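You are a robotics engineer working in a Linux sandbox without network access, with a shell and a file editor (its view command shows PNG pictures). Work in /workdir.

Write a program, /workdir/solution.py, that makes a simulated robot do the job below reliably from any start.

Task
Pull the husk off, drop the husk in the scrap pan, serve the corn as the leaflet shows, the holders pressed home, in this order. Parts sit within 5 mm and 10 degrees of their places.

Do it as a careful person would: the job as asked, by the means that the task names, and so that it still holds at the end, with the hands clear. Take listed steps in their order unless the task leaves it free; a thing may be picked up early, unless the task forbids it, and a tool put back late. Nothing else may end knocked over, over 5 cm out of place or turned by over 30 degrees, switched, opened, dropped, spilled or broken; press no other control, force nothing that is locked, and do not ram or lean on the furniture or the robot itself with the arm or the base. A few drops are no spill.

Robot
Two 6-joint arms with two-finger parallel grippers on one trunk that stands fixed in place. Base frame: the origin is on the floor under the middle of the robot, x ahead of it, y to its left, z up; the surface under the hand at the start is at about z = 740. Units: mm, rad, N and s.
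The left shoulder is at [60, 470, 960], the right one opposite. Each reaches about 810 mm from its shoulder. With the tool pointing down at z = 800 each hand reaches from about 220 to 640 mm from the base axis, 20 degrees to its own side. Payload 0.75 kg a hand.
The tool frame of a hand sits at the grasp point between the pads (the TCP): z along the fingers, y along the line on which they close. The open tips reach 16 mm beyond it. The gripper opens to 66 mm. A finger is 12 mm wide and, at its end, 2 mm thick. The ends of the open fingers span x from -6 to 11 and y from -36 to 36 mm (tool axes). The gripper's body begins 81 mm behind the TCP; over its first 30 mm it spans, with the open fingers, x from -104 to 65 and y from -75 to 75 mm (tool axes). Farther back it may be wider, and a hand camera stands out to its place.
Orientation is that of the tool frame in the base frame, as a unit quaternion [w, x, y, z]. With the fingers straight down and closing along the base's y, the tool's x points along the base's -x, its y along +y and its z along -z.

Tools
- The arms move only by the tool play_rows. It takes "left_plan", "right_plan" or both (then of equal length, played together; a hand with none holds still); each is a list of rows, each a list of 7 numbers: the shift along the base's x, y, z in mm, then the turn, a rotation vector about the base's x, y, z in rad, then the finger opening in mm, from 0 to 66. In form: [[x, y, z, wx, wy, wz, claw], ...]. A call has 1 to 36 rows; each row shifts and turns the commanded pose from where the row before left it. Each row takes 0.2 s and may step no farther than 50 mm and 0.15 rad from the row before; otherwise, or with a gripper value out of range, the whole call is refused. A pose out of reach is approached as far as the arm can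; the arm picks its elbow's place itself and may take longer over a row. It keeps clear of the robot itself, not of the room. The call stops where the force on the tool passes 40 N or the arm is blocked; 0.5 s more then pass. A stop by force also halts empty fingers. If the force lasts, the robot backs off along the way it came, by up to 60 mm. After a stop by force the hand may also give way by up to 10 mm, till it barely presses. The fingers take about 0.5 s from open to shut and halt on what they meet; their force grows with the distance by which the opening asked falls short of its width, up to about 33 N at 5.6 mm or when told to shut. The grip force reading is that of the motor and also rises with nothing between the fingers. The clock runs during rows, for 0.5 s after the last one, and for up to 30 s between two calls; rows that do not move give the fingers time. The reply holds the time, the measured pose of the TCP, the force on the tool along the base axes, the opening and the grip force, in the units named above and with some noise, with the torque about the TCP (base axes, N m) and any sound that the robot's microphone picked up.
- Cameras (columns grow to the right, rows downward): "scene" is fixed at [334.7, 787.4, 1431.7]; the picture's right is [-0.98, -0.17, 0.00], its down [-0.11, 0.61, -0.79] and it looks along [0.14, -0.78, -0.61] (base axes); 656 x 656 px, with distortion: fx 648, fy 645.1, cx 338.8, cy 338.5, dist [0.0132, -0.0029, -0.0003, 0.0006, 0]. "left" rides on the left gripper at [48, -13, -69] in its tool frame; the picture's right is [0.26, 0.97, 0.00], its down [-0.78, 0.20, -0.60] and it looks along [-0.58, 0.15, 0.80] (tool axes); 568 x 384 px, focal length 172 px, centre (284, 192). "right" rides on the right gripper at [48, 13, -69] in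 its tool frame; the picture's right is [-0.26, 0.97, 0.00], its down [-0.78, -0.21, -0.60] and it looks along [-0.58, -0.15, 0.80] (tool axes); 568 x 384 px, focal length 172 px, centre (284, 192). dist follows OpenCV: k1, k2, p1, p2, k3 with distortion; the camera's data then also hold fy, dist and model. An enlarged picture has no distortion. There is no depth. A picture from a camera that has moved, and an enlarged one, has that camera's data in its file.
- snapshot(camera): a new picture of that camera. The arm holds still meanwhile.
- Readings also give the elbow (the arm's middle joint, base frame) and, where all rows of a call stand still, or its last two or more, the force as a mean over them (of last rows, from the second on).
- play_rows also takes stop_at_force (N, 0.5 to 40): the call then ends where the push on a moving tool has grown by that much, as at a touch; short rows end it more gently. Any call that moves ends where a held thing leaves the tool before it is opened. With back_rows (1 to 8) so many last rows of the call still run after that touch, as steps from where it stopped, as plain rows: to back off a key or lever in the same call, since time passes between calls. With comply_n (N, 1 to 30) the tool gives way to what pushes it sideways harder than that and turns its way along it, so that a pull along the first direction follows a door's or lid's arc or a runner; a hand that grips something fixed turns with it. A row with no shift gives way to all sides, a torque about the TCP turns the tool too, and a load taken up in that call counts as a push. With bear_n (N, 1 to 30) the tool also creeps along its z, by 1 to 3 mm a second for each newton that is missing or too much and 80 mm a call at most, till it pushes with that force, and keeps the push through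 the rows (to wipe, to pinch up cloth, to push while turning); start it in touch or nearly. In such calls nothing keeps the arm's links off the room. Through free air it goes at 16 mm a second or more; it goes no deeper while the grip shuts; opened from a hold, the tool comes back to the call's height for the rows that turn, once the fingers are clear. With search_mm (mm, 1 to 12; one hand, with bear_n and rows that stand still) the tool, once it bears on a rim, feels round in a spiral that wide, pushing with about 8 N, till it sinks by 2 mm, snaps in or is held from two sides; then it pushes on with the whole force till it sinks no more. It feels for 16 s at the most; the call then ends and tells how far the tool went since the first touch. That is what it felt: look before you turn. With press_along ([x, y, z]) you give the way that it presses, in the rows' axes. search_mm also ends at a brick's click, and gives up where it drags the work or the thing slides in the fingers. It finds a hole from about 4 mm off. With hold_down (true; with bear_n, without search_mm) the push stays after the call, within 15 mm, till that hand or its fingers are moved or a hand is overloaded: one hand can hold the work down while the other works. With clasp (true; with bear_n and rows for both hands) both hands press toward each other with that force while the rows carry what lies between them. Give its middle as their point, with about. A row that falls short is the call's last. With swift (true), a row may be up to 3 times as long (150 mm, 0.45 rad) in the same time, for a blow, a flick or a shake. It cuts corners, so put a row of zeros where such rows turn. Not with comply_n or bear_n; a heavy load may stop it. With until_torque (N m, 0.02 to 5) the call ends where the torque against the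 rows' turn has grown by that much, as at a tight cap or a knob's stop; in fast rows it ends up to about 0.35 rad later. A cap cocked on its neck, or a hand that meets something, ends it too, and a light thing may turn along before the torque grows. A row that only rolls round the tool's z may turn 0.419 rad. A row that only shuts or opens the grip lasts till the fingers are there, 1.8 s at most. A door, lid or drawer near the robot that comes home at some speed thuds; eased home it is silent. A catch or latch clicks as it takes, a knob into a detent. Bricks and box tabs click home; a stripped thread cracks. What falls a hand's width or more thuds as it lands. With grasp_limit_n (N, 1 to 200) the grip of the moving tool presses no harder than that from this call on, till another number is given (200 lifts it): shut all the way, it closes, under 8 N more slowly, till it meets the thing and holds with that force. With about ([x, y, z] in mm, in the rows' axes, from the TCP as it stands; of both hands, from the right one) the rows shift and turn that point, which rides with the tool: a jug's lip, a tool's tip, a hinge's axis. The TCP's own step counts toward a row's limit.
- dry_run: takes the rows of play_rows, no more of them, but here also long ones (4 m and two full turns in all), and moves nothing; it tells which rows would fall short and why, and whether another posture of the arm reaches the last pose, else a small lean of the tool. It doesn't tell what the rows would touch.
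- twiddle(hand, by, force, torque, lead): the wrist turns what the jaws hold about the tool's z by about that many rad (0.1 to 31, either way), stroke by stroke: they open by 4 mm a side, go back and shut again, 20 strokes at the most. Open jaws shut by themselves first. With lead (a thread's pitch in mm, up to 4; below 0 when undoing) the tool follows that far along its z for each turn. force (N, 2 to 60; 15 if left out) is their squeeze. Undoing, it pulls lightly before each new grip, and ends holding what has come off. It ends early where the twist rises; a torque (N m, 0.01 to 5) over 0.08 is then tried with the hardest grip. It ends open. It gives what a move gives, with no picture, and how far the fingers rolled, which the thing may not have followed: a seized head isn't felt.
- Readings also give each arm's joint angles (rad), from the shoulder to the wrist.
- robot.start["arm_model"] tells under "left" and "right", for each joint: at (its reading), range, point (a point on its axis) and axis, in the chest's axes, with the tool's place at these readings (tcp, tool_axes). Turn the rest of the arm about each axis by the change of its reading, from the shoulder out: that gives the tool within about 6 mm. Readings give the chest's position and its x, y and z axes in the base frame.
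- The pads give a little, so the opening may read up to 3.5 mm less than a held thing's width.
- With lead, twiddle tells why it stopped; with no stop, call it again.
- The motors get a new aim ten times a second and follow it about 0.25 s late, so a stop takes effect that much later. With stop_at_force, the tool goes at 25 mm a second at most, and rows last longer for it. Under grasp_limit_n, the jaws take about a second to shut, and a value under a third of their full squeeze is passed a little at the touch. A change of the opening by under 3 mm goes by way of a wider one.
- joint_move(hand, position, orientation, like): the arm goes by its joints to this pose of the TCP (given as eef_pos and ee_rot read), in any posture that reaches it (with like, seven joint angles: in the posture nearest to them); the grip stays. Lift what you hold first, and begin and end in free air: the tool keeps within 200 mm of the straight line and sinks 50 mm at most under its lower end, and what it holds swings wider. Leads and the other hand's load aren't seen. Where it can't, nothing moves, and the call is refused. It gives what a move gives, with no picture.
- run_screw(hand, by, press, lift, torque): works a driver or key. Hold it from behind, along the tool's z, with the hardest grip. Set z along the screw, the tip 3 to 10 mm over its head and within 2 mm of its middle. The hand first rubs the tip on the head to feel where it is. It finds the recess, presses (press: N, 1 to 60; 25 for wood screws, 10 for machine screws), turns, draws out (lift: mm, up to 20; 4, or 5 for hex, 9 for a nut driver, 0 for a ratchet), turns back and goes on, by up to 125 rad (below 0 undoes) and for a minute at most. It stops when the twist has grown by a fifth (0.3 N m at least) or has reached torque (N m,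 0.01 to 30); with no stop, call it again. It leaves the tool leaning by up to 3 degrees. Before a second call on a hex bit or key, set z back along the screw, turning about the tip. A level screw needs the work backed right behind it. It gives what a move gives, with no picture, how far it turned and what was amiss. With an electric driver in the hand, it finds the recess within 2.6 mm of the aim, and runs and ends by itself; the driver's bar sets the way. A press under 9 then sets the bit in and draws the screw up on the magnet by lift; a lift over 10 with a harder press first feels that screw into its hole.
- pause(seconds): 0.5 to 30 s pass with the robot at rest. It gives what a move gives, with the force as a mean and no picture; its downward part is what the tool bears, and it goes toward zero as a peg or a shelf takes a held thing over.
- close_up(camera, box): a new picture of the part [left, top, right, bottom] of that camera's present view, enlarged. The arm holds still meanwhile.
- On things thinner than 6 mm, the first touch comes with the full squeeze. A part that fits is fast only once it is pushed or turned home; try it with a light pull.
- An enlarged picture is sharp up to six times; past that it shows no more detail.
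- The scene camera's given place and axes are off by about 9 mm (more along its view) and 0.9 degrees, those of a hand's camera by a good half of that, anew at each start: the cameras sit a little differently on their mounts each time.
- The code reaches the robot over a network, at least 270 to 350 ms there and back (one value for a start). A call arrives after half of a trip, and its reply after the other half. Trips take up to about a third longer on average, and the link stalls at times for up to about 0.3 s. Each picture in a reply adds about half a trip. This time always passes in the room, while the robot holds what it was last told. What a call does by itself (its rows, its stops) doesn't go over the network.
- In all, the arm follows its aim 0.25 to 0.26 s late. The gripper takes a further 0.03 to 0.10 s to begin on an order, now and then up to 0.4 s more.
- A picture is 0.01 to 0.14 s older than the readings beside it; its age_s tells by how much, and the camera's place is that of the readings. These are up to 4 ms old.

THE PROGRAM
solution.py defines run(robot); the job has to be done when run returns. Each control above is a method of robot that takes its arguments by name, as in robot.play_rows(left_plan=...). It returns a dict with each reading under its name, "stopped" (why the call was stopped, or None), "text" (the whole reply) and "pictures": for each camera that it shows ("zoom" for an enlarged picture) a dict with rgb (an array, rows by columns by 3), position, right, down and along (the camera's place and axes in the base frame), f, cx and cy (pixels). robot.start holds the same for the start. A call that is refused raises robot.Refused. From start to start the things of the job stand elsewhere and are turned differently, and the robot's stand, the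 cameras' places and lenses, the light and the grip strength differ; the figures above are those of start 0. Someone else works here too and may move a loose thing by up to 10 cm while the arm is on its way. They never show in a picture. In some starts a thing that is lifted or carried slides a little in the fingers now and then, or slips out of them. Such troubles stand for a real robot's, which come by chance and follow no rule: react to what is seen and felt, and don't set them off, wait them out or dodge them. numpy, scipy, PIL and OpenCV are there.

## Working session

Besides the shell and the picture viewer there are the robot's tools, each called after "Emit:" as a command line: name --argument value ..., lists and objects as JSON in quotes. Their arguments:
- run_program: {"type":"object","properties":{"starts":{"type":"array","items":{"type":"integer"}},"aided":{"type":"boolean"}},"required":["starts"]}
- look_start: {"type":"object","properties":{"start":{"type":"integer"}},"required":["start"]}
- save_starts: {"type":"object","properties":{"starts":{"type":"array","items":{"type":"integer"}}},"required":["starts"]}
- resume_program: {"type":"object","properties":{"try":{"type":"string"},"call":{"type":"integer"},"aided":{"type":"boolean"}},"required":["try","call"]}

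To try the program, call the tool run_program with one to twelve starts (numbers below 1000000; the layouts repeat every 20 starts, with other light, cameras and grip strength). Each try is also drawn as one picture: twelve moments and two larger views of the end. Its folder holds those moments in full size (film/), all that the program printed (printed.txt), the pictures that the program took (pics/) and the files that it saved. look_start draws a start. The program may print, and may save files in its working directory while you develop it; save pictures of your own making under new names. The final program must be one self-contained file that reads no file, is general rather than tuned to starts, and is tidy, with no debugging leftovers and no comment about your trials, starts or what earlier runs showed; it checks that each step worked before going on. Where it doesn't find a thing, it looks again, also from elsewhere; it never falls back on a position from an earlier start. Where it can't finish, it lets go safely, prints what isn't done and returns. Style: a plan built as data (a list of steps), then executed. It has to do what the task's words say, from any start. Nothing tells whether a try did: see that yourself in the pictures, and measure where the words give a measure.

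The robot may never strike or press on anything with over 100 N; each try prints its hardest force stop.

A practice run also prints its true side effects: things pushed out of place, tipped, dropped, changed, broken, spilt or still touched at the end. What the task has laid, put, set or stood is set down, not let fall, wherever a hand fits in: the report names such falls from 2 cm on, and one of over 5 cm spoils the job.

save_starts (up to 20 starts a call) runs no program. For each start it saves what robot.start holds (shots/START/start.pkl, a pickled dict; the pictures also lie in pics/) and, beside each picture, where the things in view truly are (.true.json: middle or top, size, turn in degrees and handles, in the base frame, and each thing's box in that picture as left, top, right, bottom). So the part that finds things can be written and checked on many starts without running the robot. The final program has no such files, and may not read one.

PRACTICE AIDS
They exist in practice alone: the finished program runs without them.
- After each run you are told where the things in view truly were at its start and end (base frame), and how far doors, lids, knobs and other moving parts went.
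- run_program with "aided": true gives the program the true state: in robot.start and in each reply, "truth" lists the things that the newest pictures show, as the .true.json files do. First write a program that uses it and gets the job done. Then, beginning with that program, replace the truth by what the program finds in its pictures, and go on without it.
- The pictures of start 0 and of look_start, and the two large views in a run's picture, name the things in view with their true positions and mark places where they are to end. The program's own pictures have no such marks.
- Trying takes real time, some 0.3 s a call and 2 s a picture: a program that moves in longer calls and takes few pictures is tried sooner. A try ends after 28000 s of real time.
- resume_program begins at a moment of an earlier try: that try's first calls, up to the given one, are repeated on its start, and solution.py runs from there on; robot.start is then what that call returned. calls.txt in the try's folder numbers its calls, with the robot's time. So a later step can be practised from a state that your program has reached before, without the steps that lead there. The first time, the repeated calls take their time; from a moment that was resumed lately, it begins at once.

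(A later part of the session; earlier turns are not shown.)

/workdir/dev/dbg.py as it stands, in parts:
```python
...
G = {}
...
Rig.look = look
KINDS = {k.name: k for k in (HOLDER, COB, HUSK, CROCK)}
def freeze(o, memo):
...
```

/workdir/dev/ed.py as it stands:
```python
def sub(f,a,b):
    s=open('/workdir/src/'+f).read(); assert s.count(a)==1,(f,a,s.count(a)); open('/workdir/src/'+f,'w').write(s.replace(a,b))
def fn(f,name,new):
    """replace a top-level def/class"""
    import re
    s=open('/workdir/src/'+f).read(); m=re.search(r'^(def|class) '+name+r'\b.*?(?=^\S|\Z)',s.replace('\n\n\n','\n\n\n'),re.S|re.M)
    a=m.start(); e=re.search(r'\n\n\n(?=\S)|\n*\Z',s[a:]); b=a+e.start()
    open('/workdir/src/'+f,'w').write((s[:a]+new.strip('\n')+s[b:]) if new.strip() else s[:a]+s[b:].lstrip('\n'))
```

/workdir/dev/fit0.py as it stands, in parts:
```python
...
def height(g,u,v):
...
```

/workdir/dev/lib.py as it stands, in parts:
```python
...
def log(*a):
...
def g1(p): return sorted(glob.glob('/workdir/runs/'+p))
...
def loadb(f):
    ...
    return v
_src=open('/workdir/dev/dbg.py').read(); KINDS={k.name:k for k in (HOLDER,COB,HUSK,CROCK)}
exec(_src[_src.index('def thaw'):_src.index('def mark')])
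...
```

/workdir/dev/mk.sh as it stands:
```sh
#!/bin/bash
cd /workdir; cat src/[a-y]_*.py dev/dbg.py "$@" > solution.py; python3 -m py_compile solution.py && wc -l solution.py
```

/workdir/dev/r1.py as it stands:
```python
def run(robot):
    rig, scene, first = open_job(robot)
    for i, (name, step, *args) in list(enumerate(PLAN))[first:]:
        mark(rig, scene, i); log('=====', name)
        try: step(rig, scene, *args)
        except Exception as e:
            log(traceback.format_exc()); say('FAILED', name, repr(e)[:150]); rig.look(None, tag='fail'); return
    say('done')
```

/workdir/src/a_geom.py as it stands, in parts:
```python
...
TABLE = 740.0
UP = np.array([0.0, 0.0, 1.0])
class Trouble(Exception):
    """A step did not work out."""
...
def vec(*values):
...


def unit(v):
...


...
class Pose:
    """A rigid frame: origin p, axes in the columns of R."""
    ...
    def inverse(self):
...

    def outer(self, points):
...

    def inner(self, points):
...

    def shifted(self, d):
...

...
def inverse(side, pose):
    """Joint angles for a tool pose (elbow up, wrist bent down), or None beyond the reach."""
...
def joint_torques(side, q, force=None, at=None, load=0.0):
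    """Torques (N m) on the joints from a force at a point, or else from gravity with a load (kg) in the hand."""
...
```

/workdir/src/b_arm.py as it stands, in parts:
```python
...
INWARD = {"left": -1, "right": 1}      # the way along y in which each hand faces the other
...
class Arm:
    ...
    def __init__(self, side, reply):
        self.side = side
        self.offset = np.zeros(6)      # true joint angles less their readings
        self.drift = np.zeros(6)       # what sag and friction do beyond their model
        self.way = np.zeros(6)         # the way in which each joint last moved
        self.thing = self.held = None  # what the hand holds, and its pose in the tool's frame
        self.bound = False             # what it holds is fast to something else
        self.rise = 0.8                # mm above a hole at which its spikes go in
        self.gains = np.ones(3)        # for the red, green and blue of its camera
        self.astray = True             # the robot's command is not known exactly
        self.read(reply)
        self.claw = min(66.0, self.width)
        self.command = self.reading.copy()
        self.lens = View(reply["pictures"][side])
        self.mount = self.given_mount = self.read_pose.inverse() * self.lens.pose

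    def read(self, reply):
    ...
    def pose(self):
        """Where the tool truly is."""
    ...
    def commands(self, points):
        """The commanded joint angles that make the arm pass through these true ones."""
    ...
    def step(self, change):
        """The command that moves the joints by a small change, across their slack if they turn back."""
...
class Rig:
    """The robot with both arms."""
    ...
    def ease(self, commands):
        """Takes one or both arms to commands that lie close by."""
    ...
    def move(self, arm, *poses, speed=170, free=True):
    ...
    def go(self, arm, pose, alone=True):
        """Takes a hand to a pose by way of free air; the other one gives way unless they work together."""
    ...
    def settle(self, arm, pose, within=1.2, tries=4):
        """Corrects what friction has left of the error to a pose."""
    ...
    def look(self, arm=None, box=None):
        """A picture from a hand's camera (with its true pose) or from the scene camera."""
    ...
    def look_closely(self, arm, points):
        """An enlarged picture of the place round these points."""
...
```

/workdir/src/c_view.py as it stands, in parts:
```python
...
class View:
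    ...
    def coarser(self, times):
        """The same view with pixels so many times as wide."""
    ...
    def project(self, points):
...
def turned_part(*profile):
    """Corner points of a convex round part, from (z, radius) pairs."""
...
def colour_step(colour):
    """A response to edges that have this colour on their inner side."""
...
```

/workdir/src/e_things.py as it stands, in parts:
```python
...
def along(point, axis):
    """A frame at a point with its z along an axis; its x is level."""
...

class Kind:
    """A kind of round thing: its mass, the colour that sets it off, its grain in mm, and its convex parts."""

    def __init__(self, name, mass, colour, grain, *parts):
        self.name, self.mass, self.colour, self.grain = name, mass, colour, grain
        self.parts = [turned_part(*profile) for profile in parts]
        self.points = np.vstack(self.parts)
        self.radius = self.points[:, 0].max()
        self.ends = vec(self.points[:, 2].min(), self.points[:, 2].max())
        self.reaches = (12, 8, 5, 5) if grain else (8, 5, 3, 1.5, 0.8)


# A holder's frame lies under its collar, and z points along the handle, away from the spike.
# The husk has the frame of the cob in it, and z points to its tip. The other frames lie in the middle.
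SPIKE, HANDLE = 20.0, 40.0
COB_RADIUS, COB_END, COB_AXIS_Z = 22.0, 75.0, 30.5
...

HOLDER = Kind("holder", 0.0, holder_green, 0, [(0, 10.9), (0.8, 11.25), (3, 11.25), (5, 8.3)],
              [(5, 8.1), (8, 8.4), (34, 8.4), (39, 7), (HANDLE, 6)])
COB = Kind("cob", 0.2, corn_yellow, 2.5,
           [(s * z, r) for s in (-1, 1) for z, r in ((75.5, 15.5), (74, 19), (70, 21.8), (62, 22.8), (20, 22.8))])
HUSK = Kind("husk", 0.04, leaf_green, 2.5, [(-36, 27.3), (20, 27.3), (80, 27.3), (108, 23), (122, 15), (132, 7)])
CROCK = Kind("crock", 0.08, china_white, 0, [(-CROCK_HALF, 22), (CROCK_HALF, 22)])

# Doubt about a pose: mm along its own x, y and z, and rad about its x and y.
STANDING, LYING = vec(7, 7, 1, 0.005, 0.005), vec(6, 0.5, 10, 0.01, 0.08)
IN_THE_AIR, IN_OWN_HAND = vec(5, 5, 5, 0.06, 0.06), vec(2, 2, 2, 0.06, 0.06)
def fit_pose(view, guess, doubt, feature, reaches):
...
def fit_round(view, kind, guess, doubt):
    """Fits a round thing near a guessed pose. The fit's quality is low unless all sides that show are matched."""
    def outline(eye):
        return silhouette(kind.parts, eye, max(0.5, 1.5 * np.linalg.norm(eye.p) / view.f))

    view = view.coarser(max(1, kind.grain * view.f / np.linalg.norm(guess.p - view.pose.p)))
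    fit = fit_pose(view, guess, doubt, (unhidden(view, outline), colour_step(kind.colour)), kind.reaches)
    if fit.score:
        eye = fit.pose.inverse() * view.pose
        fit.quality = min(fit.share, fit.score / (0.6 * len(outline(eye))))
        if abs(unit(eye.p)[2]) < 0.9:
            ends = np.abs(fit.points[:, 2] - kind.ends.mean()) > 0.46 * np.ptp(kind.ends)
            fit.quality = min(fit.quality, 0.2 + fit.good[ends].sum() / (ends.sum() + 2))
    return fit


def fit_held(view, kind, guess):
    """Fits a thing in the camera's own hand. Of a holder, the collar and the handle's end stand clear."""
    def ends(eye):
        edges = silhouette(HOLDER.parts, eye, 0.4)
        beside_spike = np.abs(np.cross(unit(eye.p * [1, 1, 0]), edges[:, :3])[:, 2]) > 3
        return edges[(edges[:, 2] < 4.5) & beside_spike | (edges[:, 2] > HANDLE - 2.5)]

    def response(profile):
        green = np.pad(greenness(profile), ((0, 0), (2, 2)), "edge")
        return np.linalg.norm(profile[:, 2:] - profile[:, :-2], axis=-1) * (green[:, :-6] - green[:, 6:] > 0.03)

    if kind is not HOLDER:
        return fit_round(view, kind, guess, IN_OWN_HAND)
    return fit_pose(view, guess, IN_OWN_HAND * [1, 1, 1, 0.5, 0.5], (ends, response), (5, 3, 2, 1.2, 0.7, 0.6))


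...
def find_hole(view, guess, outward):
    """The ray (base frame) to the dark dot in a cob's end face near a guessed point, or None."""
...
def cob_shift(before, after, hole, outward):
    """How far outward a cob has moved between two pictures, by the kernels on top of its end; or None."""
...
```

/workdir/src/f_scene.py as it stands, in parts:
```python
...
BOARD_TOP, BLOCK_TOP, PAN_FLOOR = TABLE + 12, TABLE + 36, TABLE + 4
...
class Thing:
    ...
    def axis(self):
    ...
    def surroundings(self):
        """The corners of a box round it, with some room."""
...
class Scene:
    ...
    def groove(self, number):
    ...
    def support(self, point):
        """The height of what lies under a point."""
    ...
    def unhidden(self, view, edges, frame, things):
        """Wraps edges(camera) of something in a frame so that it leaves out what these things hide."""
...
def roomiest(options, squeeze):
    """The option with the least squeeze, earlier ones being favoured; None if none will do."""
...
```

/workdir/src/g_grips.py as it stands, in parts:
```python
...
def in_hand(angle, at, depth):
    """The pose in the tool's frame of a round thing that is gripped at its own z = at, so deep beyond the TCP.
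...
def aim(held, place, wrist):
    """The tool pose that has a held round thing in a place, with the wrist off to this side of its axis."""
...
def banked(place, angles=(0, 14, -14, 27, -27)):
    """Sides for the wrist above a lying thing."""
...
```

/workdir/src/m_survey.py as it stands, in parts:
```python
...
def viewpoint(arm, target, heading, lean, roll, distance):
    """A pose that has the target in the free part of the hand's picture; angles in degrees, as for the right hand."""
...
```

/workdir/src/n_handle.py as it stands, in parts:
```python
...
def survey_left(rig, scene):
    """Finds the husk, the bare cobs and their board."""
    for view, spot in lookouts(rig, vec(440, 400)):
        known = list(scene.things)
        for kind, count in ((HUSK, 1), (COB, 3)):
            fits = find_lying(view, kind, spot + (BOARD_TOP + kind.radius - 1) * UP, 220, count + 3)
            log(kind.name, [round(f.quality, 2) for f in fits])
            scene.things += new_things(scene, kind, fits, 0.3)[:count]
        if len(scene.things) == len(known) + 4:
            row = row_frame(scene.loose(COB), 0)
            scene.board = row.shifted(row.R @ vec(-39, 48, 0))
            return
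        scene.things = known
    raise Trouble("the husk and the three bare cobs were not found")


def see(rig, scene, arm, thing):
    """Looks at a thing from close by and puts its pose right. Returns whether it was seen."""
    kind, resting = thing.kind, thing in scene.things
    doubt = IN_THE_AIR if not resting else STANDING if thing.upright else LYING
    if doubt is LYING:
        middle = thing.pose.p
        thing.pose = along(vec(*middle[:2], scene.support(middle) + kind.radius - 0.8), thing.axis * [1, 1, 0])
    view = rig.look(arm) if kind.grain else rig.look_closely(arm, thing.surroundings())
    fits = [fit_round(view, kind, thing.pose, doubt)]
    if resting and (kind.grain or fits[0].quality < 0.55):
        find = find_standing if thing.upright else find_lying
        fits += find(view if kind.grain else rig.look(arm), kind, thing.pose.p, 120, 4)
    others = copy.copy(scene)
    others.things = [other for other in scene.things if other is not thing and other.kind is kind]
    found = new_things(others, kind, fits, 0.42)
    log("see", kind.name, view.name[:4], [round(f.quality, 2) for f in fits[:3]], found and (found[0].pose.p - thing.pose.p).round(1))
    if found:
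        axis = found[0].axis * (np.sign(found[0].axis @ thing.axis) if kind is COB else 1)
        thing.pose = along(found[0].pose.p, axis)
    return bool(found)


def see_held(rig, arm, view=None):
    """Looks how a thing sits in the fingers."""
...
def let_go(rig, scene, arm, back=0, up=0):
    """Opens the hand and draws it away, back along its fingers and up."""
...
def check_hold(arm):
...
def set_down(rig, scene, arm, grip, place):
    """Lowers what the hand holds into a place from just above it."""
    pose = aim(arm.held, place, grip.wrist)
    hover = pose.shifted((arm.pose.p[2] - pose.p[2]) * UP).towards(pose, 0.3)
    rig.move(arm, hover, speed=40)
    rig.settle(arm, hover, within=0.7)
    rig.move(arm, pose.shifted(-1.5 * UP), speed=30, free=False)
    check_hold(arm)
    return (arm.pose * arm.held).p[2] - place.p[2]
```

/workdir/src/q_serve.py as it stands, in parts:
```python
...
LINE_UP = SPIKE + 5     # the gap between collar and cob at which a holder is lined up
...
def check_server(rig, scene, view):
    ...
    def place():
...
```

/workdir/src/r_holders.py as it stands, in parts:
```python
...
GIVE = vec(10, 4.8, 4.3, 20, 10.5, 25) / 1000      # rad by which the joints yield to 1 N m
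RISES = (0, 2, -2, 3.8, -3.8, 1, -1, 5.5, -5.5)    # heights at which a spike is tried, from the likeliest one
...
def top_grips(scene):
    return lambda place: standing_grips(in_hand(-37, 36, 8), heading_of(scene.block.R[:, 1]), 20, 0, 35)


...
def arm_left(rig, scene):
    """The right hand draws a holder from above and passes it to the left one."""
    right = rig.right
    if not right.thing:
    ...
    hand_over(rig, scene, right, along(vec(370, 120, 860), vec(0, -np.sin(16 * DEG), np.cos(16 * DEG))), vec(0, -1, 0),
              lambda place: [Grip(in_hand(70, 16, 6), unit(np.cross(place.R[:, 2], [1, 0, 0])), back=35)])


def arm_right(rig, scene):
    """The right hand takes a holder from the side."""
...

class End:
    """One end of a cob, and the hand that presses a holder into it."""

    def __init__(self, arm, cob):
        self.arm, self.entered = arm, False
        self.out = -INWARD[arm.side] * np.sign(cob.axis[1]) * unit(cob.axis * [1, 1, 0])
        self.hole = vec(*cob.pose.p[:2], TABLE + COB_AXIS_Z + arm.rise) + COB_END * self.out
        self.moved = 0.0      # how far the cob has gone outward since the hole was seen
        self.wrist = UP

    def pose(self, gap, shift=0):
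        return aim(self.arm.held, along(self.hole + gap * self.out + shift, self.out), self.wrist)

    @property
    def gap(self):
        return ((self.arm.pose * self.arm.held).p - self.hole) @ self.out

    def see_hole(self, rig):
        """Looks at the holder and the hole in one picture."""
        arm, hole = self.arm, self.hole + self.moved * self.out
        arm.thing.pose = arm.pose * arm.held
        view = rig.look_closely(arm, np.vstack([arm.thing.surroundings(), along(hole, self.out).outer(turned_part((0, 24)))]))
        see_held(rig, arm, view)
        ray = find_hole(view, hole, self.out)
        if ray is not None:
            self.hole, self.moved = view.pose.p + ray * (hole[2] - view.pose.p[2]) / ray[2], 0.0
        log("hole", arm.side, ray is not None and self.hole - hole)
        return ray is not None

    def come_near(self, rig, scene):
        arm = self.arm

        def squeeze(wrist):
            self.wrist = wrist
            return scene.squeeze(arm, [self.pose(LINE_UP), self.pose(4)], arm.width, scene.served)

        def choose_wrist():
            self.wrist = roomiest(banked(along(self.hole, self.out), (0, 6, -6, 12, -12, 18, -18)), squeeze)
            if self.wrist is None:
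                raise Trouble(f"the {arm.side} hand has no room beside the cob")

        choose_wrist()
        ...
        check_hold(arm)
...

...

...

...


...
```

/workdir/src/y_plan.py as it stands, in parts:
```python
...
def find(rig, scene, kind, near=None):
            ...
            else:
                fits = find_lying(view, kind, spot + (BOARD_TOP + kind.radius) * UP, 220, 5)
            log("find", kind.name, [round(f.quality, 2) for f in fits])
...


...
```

View /workdir/dev/m1.png

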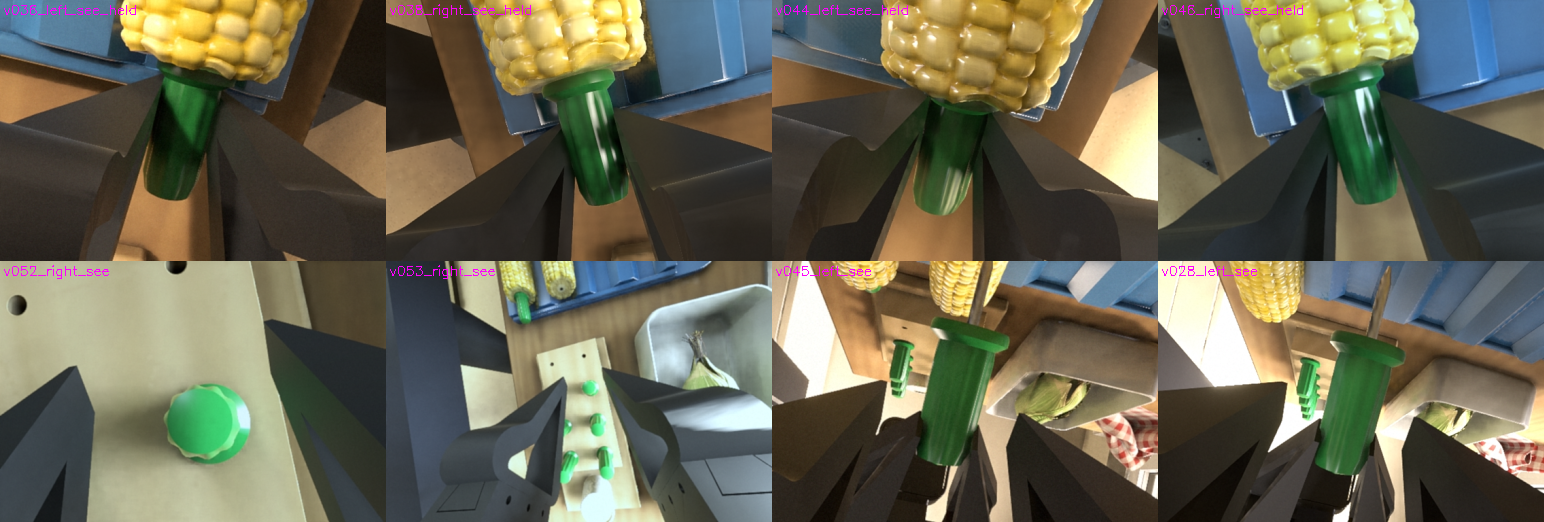

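```bash
cd /workdir/dev; cat > t40.py <<'E'
exec(open('lib.py').read())
np.set_printoptions(precision=1)
files=[f for p in ('018_start*/v02[1-7]_left*.png','019_start2/v02[1-4]*png','019_start2/v04[0-3]*png','020_start11/v02[3-6]*png','020_start11/v04[89]*png','020_start11/v05[01]*png') for f in g1(p) if 'see.' in f or 'lay_cob' in f]
V=[loadb(f) for f in files]
for r,h in ((22.8,75.5),(23.8,75.5),(23.8,76.5),(24.3,76.5)):
    K=Kind("cob", 0.2, corn_yellow, 2.5,[(s * z, q) for s in (-1, 1) for z, q in ((h, r-7.3), (h-1.5, r-3.8), (h-5.5, r-1), (62, r), (20, r))]); res={0:[],1:[],2:[]}
    for v in V:
        if v.arm.held: P=v.arm.pose*v.arm.held; k=1
        elif 'see.' in v.name+'.':
            P=min([Pose(p,R) for nm,p,R,_ in v.d['things'] if nm=='cob'],key=lambda P:np.linalg.norm(P.p-v.arm.pose.p)); k=0 if P.p[1]>150 else 2
        else: continue
        fit=fit_round(v,K,P,vec(6,6,10,.03,.08))
        if k==0: fit=fit_round(v,K,fit.pose,vec(6,6,10,.03,.08))
        t=min([t for t in v.truth if t['name']=='trimmed cob'],key=lambda t:np.linalg.norm(t['centre']-fit.pose.p))
        e=t['centre']-fit.pose.p; S=[t for t in v.truth if t['name']=='corn server']
        res[k].append([e[2], e[1]-(S[0]['centre'][1]-v.server.p[1]) if S else np.nan, fit.quality*10])
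    print(r,h,*[f"| {np.nanmean(x,0)} sd {np.nanstd(x,0)} n{len(x)}" for x in res.values()])
E
python3 t40.py
```

```text
22.8 75.5 | [-4.5  0.1  8.3] sd [1.8 2.8 2.9] n9 | [-4.1 -1.1  9.5] sd [0.5 3.  0.3] n8 | [-5.7 -0.5  9.7] sd [0.4 2.2 0.1] n8
23.8 75.5 | [-2.6  0.   7.9] sd [1.1 2.5 2.8] n9 | [-1.4 -2.2  9.1] sd [1.3 4.6 0.5] n8 | [-2.8 -0.5  9.3] sd [1.1 2.5 0.2] n8
23.8 76.5 | [-1.3  0.1  8.1] sd [0.8 2.6 2.9] n9 | [-1.  -1.7  9.2] sd [0.8 3.9 0.4] n8 | [-1.8 -0.4  9.5] sd [0.5 2.2 0.1] n8
24.3 76.5 | [-0.2 -0.   7.8] sd [0.6 2.5 2.8] n9 | [ 0.4 -2.4  9. ] sd [1.4 4.8 0.5] n8 | [-0.5 -0.2  9.1] sd [0.7 2.3 0.2] n8
```

```bash
cd /workdir; python3 - <<'E'
exec(open('/workdir/dev/ed.py').read())
fn('e_things.py','Kind','''
class Kind:
    """A kind of round thing.

    It has a mass, a colour that sets it off, and convex parts as they look. rest is the height of its axis when it
    lies, and rough tells how far its outline may stray from the parts (mm)."""

    def __init__(self, name, mass, colour, rest, rough, *parts):
        self.name, self.mass, self.colour, self.rest, self.rough = name, mass, colour, rest, rough
        self.parts = [turned_part(*profile) for profile in parts]
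        self.points = np.vstack(self.parts)
        self.radius = self.points[:, 0].max()
        self.ends = vec(self.points[:, 2].min(), self.points[:, 2].max())
''')
sub('e_things.py','holder_green, 0, [','holder_green, 10, 2.2, [')
sub('e_things.py','[(5, 8.1), (8, 8.4), (34, 8.4), (39, 7), (HANDLE, 6)]','[(5, 8.1), (8, 8.3), (34, 8.3), (39, 7), (HANDLE, 6)]')
sub('e_things.py','corn_yellow, 2.5,','corn_yellow, COB_RADIUS, 5,')
sub('e_things.py','((75.5, 15.5), (74, 19), (70, 21.8), (62, 22.8), (20, 22.8))','((76.5, 17), (75, 20.5), (71, 23.2), (62, 24.2), (20, 24.2))')
sub('e_things.py','leaf_green, 2.5, [(-36, 27.3), (20, 27.3), (80, 27.3), (108, 23), (122, 15), (132, 7)]','leaf_green, 26, 5, [(-36, 28), (20, 28), (80, 28), (108, 23), (122, 15), (132, 7)]')
sub('e_things.py','china_white, 0, [','china_white, 22, 0.8, [')
sub('e_things.py','STANDING, LYING = vec(7, 7, 1, ','STANDING, LYING = vec(7, 7, 0.4, ')
sub('e_things.py','''    view = view.coarser(max(1, kind.grain * view.f / np.linalg.norm(guess.p - view.pose.p)))
    fit = fit_pose(view, guess, doubt, (unhidden(view, outline), colour_step(kind.colour)), kind.reaches)
''','''    view = view.coarser(max(1, kind.rough / 2 * view.f / np.linalg.norm(guess.p - view.pose.p)))
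    reaches = np.geomspace(7 + kind.rough, kind.rough, 4)[[0, 1, 2, 3, 3]]
    fit = fit_pose(view, guess, doubt, (unhidden(view, outline), colour_step(kind.colour)), reaches)
''')
sub('e_things.py','"""Fits a thing in the camera\'s own hand. Of a holder,','"""Fits a thing that a hand holds. Of a holder,')
sub('n_handle.py','scene.support(middle) + kind.radius - 0.8)','scene.support(middle) + kind.rest)')
sub('n_handle.py','(BOARD_TOP + kind.radius - 1) * UP','(BOARD_TOP + kind.rest) * UP')
sub('y_plan.py','(BOARD_TOP + kind.radius) * UP','(BOARD_TOP + kind.rest) * UP')
sub('n_handle.py','''    view = rig.look(arm) if kind.grain else rig.look_closely(arm, thing.surroundings())
    fits = [fit_round(view, kind, thing.pose, doubt)]
    if resting and (kind.grain or fits[0].quality < 0.55):
        find = find_standing if thing.upright else find_lying
        fits += find(view if kind.grain else rig.look(arm), kind, thing.pose.p, 120, 4)
''','''    view = rig.look(arm)
    fits = [fit_round(view, kind, thing.pose, doubt)]
    if not resting and kind is HOLDER:
        fits = [fit_held(view, kind, fits[0].pose)]
    if resting and fits[0].quality < 0.6:
        fits += (find_standing if thing.upright else find_lying)(view, kind, thing.pose.p, 120, 4)
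''')
sub('n_handle.py','''    return (arm.pose * arm.held).p[2] - place.p[2]''','''    log("set down", (arm.pose * arm.held).p - place.p, arm.force)
    return (arm.pose * arm.held).p[2] - place.p[2]''')
sub('r_holders.py','in_hand(-37, 36, 8)','in_hand(-37, 37, 8)')
sub('r_holders.py','in_hand(70, 16, 6)','in_hand(70, 13, 6)')
sub('b_arm.py','self.rise = 0.8 ','self.rise = 0.3 ')
E
cat > dev/t41.py <<'E'
exec(open('lib.py').read())
np.set_printoptions(precision=1)
for f in g1('018_start*/v0*_see.png')+g1('019*/v0*_see.png')+g1('020*/v0*_see.png'):
    v=loadb(f); o=v.arms['right' if v.arm.side=='left' else 'left']; nm=f.split('/')[-2][:3]+f.split('/')[-2][9:]+' '+f.split('/')[-1][:6]
    if v.f>200 and v.arm.side=='left' and o.held:
        P=o.pose*o.held; a=fit_round(v,HOLDER,P,IN_THE_AIR); b=fit_held(v,HOLDER,a.pose); c=v.coarser(v.f/172); d=fit_held(c,HOLDER,a.pose)
        print(nm,'air',*[(round(float(x.quality),2),(x.pose.p-P.p).round(1).tolist()) for x in (a,b,d)])
    elif v.f>200 and v.arm.side=='right':
        hs=[Pose(p,R) for n,p,R,_ in v.d['things'] if n=='holder']; P=min(hs,key=lambda P:np.linalg.norm(v.project(P.outer([0,0,20]))-[284,192]))
        a=fit_round(v.coarser(v.f/172),HOLDER,P,STANDING); t=min([t for t in v.truth if t['name']=='corn holder'],key=lambda t:np.linalg.norm(t['centre']-P.p))
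        print(nm,'top' if v.pose.p[2]>850 else 'side',round(float(a.quality),2),a.pose.p-P.p,t['centre']-a.pose.p)
E
cd dev; python3 t41.py
```

```text
0180 v027_r top 0.9 [-0.8 -0.9 -0.1] [-1.8  1.3 10.1]
0180 v028_r top 0.91 [ 0.   0.2 -0.1] [-1.8  1.2  9. ]
0180 v029_l air (0.8, [1.1, 1.0, -2.6]) (0.77, [1.1, 1.6, -2.4]) (0.73, [0.9, 1.3, -2.5])
0180 v030_l air (0.68, [1.1, 0.0, -2.0]) (0.71, [0.7, 1.8, -1.7]) (0.81, [0.4, 1.1, -1.8])
0180 v031_r side 0.54 [ 1.1 -1.5 -0.4] [-3.2  1.1 10.5]
0180 v033_r side 0.58 [-6.4  4.6  0.1] [-15.2  10.8   8.9]
0180 v035_r side 0.63 [ 1.9 -1.7  0.2] [-5.2  2.9 10.8]
0180 v037_r side 0.59 [-5.6  4.4 -0. ] [-15.5  11.1   8.6]
0180 v039_r side 0.32 [ 2.5 -2.3  0.1] [-4.3  1.9 10. ]
0181 v028_r top 0.91 [-0.1  1.3 -0. ] [ 2.2  1.3 10.1]
01811 v027_r top 0.83 [-1.4 -0.5 -0.1] [ 3.3  3.7 10.1]
01811 v028_r top 0.9 [-0.2 -0.4 -0. ] [ 3.5  4.  10. ]
01811 v029_l air (0.9, [2.6, -0.8, 0.3]) (0.78, [2.8, 1.1, 0.7]) (0.88, [2.2, 0.1, 0.5])
01811 v030_l air (0.78, [2.8, -0.3, 1.0]) (0.78, [2.8, -0.4, 0.8]) (0.86, [3.2, 0.3, 0.9])
01811 v031_r side 0.51 [ 4.2 -4.6 -0.4] [ 0.6  5.2 10.4]
01811 v033_r side 0.49 [ 1.9 -6.1  0.1] [-0.8 11.  10.7]
0182 v025_r top 0.9 [ 0.6 -0.9 -0.1] [-4.1 -6.1 10.1]
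0182 v026_r top 0.93 [-0.3  0.1 -0. ] [-3.9 -6.3  9. ]
0182 v027_l air (0.93, [0.5, -1.1, -3.4]) (0.83, [0.8, -0.9, -3.3]) (0.85, [0.7, -1.2, -3.4])
0182 v028_l air (0.93, [0.0, -1.4, -3.1]) (0.88, [0.3, -0.7, -3.0]) (0.93, [0.5, -1.6, -3.1])
0192 v025_r top 0.93 [ 0.6 -0.8 -0.1] [-4.1 -6.2 10.1]
0192 v026_l air (0.9, [0.8, -1.9, -0.1]) (0.83, [0.8, -1.2, 0.0]) (0.92, [0.6, -1.4, 0.1])
0192 v027_r top 0.91 [ 1.4 -0.8 -0.1] [-4.6 -5.9 10.1]
0192 v044_r top 0.9 [-0.  -0.5 -0.1] [-5.2 -6.  10.1]
0192 v045_l air (0.88, [0.8, -2.8, 0.7]) (0.82, [0.9, -2.3, 0.8]) (0.76, [1.1, -3.1, 0.5])
02011 v027_r top 0.88 [-1.5 -0.9 -0.1] [ 3.4  4.1 10.1]
02011 v028_l air (0.89, [2.5, -1.7, 2.5]) (0.83, [2.5, -1.9, 2.4]) (0.88, [2.2, -1.7, 2.4])
02011 v029_r top 0.83 [ 1.6 -3.1 -0.1] [ 3.1  3.7 10.1]
02011 v052_r top 0.81 [ 1.1 -4.9 -0.1] [ 3.6  5.2 10.1]
```

```bash
cd /workdir; python3 - <<'E'
exec(open('/workdir/dev/ed.py').read())
sub('e_things.py','[(5, 8.1), (8, 8.3), (34, 8.3), (39, 7), (HANDLE, 6)]','[(5, 7.6), (36, 7.6), (39, 7), (HANDLE, 6)]')
sub('n_handle.py','''    if not resting and kind is HOLDER:
        fits = [fit_held(view, kind, fits[0].pose)]
''','')
sub('e_things.py','"""Fits a thing that a hand holds. Of a holder,','"""Fits a thing in the camera\'s own hand. Of a holder,')
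E
cd dev; python3 t41.py | grep -v side | cut -c1-60
```

```text
0180 v027_r top 0.93 [-0.9 -0.7 -0. ] [-1.6  1.1 10.1]
0180 v028_r top 0.95 [-0.1  0.3 -0. ] [-1.7  1.1  9. ]
0180 v029_l air (0.8, [0.3, 0.1, -2.9]) (0.77, [1.1, 1.6, -2
0180 v030_l air (0.81, [0.0, -0.9, -2.2]) (0.71, [0.7, 1.8, 
0181 v028_r top 0.99 [-0.3  1.5 -0. ] [ 2.5  1.1 10.1]
01811 v027_r top 0.85 [-1.6 -0.3 -0. ] [ 3.5  3.5 10.1]
01811 v028_r top 0.89 [-0.4 -0.2  0. ] [3.7 3.8 9.9]
01811 v029_l air (0.74, [1.8, -0.2, 0.5]) (0.76, [2.8, 1.2, 
01811 v030_l air (0.77, [1.9, -0.3, 0.9]) (0.78, [2.8, -0.4,
0182 v025_r top 0.92 [ 0.4 -0.7 -0. ] [-4.  -6.3 10. ]
0182 v026_r top 0.97 [-0.3  0.2  0. ] [-3.8 -6.4  9. ]
0182 v027_l air (0.75, [1.2, -0.1, -3.2]) (0.83, [0.7, -0.9,
0182 v028_l air (0.81, [0.2, 0.5, -2.8]) (0.88, [0.3, -0.6, 
0192 v025_r top 0.96 [ 0.5 -0.7 -0. ] [-4.  -6.4 10. ]
0192 v026_l air (0.76, [0.3, -1.3, 0.1]) (0.82, [0.8, -1.2, 
0192 v027_r top 0.91 [ 1.2 -0.6 -0. ] [-4.4 -6.  10. ]
0192 v044_r top 0.94 [-0.2 -0.3 -0. ] [-5.1 -6.1 10. ]
0192 v045_l air (0.72, [0.0, -2.4, 0.7]) (0.81, [0.9, -2.2, 
02011 v027_r top 0.89 [-1.6 -0.8 -0. ] [ 3.5  4.  10.1]
02011 v028_l air (0.75, [1.7, -1.4, 2.6]) (0.82, [2.5, -1.8,
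02011 v029_r top 0.85 [ 1.4 -3.  -0. ] [ 3.3  3.6 10. ]
02011 v052_r top 0.84 [ 0.7 -4.7 -0. ] [ 3.9  5.  10. ]
```

```bash
cd /workdir; python3 - <<'E'
exec(open('/workdir/dev/ed.py').read())
sub('e_things.py','[(5, 7.6), (36, 7.6), (39, 7), (HANDLE, 6)]','[(5, 8.1), (35, 8.1), (39, 7), (HANDLE, 6)]')
sub('r_holders.py','in_hand(70, 13, 6)','in_hand(70, 13, 8)')
s=open('/workdir/src/r_holders.py').read()
s=s[:s.index('class End')]+'''class End:
    """One end of a cob, and the hand that presses a holder into it.

    Gaps are those between the collar and the end face as it was first seen."""

    def __init__(self, arm, cob):
        self.arm, self.entered, self.wrist = arm, False, UP
        self.out = -INWARD[arm.side] * np.sign(cob.axis[1]) * unit(cob.axis * [1, 1, 0])
        self.hole = vec(*cob.pose.p[:2], TABLE + COB_AXIS_Z) + COB_END * self.out
        self.moved = None      # how far the face has gone outward since it was first seen

    def pose(self, gap, shift=0):
        return aim(self.arm.held, along(self.hole + gap * self.out + shift, self.out), self.wrist)

    @property
    def gap(self):
        return ((self.arm.pose * self.arm.held).p - self.hole) @ self.out

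    def come_near(self, rig, scene):
        arm = self.arm

        def squeeze(wrist):
            self.wrist = wrist
            return scene.squeeze(arm, [self.pose(LINE_UP), self.pose(4)], arm.width, scene.served)

        def choose_wrist():
            self.wrist = roomiest(banked(along(self.hole, self.out), (0, 6, -6, 12, -12, 18, -18)), squeeze)
            if self.wrist is None:
                raise Trouble(f"the {arm.side} hand has no room beside the cob")

        choose_wrist()
        rig.go(arm, self.pose(LINE_UP, 32 * UP), alone=False)
        check_hold(arm)
        see_held(rig, arm)
        choose_wrist()
        log("wrist", self.wrist * 57, round(squeeze(self.wrist)), arm.held.p)
        rig.move(arm, self.pose(LINE_UP + 2, 32 * UP), self.pose(LINE_UP + 2), speed=50)

    def see_hole(self, rig):
        """Looks at the holder and the hole in one picture."""
        arm, guess = self.arm, self.hole + (self.moved or 0) * self.out
        arm.thing.pose = arm.pose * arm.held
        face = along(guess, self.out).outer(turned_part((0, 24)))
        view = rig.look_closely(arm, np.vstack([arm.thing.surroundings(), face]))
        see_held(rig, arm, view)
        ray = find_hole(view, guess, self.out)
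        if ray is None:
            return False
        hole = view.pose.p + ray * (guess[2] - view.pose.p[2]) / ray[2]
        log("hole", arm.side, hole - guess)
        self.moved = 0.0 if self.moved is None else (hole - self.hole) @ self.out
        self.hole = hole - self.moved * self.out
        return True

    def line_up(self, rig, rise):
        """Sets the spike just before the hole, and this much above it."""
        arm = self.arm
        if not self.see_hole(rig):
            rig.move(arm, arm.pose.shifted(4 * self.out + 3 * UP), speed=25)
            if not self.see_hole(rig):
                raise Trouble(f"the {arm.side} hand does not see the hole in the cob")
        self.lift = (arm.rise + rise) * UP
        ready = self.pose(self.moved + SPIKE + 2.5, self.lift)
        rig.move(arm, ready, speed=25)
        rig.settle(arm, ready, within=0.5)
        self.picture, self.pictured = rig.look(arm), self.moved
        self.aim, self.force, self.trim = inverse(arm.side, ready), 0.0, np.zeros(3)

    def push(self, gap, force):
        """The command that takes the collar to this gap against a force, steering back onto the hole's axis."""
        arm = self.arm
        off = (arm.pose * arm.held).p - self.hole - self.lift - self.gap * self.out
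        self.trim = np.clip(self.trim - 0.5 * off, -3.5, 3.5)
        aimed, self.aim = self.aim, inverse(arm.side, self.pose(gap, self.lift + self.trim))
        harder, self.force = force - self.force, force
        return arm.step(self.aim - aimed) + GIVE * joint_torques(arm.side, self.aim, -harder * self.out, self.hole)

    def depth(self, rig):
        """How deep the spike is in the cob."""
        shift = cob_shift(self.picture, rig.look(self.arm), self.hole + self.pictured * self.out, self.out)
        self.moved = self.moved if shift is None else self.pictured + shift
        return SPIKE - self.gap + self.moved


def push(rig, orders):
    rig.ease({end.arm: end.push(gap, force) for end, (gap, force) in orders.items()})
    log("push", *[f"{o[0]:.1f}/{o[1]:.0f}:{e.gap:.1f}{((e.arm.pose * e.arm.held).p - e.hole - e.gap * e.out)[[0, 2]].round(1)}F{e.arm.force[1]}" for e, o in orders.items()])
    for end in orders:
        check_hold(end.arm)


def enter(rig, ends):
    """Gets both spikes into their holes; a spike that misses is tried at another height."""
    for rise in RISES:
        outside = [end for end in ends if not end.entered]
        for end in outside:
            end.line_up(rig, rise)
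        for depth, force in ((-0.5, 0), (2, 1), (5.5, 2)):
            push(rig, {end: (end.moved + SPIKE - depth, force) for end in outside})
        for end in outside:
            depth = end.depth(rig)
            log("depth", end.arm.side, rise, round(depth, 1))
            if depth > 2.8:
                end.entered = end.arm.bound = True
                end.arm.rise += 0.3 * rise
        if all(end.entered for end in ends):
            return
        if any(end.entered for end in ends) and len(outside) == 2:
            for shift, force in ((3, 4), (5.5, 4), (5.5, 0)):
                push(rig, {end: (SPIKE - 5.5 + (-shift if end.entered else shift), force) for end in ends})
        for end in ends:
            if not end.entered:
                end.moved = end.gap - SPIKE
                rig.move(end.arm, end.pose(end.moved + LINE_UP + 2), speed=25, free=False)
    raise Trouble("a spike does not go into its hole")


def press_home(rig, ends, centring):
    """Presses both holders in against each other, and brings the cob to the middle of its groove meanwhile."""
    left, right = ends
    snaps, force, lead = rig.snaps, 2.0, 0.0

    def press(gap):
        nonlocal lead
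        push(rig, {left: (gap + lead, force), right: (gap - lead, force)})
        lead = np.clip(lead + 0.4 * (centring - (left.gap - right.gap) / 2), -6, 6)

    for gap in (11, 8, 5, 2, *[0] * 10):
        press(gap)
        if force >= 30 or rig.snaps >= snaps + 2:
            break
        force = min(force + np.clip(1.2 * ((left.gap + right.gap) / 2 - gap), 3 * (gap == 0), 5), 30)
    for force in (0.5 * force, 0, 0):
        press(0)


def check_cob(rig, scene, number):
    """Looks from above how the cob and its holders lie. Returns how far out each holder stands."""
    arm, cob = rig.left, scene.served[number]
    rig.go(arm, viewpoint(arm, cob.pose.p, 90, 20, 0, 215))
    view = rig.look(arm)
    check_server(rig, scene, view)
    collars = []
    for holder in cob.holders:
        view = rig.look_closely(arm, holder.surroundings())
        fit = fit_held(view, HOLDER, holder.pose) if 0 else fit_round(view, HOLDER, holder.pose, LYING)
        collars.append(scene.groove(number).inner(fit.pose.p))
        log("collar", round(fit.quality, 2), collars[-1])


def fit_holders(rig, scene, number):
    cob = scene.served[number]
    if not rig.left.thing:
        arm_left(rig, scene)
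    if not rig.right.thing:
        arm_right(rig, scene)
    ends = [End(arm, cob) for arm in rig.arms]
    for end in ends:
        end.come_near(rig, scene)
    enter(rig, ends)
    press_home(rig, ends, -scene.server.inner(cob.pose.p)[1])
    cob.holders = []
    for end in ends:
        holder = let_go(rig, scene, end.arm, up=55)
        holder.placed, holder.pose = True, along(scene.groove(number).p + COB_END * end.out, end.out)
        cob.holders.append(holder)
    check_cob(rig, scene, number)
'''
open('/workdir/src/r_holders.py','w').write(s)
s=open('/workdir/dev/dbg.py').read()
s=s.replace("KINDS = {","""_play = Rig.play
def play(rig, commands, hold=0):
    pre = {a: (a.command.copy(), a.reading.copy()) for a in commands}
    try: _play(rig, commands, hold)
    finally:
        with open('moves.pkl', 'ab') as f:
            for a, qs in commands.items(): pickle.dump(dict(side=a.side, c0=pre[a][0], r0=pre[a][1], cs=qs, r1=a.reading.copy(), way=a.way.copy(), offset=a.offset, bound=a.bound, thing=a.thing and a.thing.kind.name, by=[x.function for x in inspect.stack()[1:4]], call=G.get('calls'), force=a.force), f)
Rig.play = play
KINDS = {""")
open('/workdir/dev/dbg.py','w').write(s)
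E
dev/mk.sh dev/r1.py
```

```text
2131 solution.py
```

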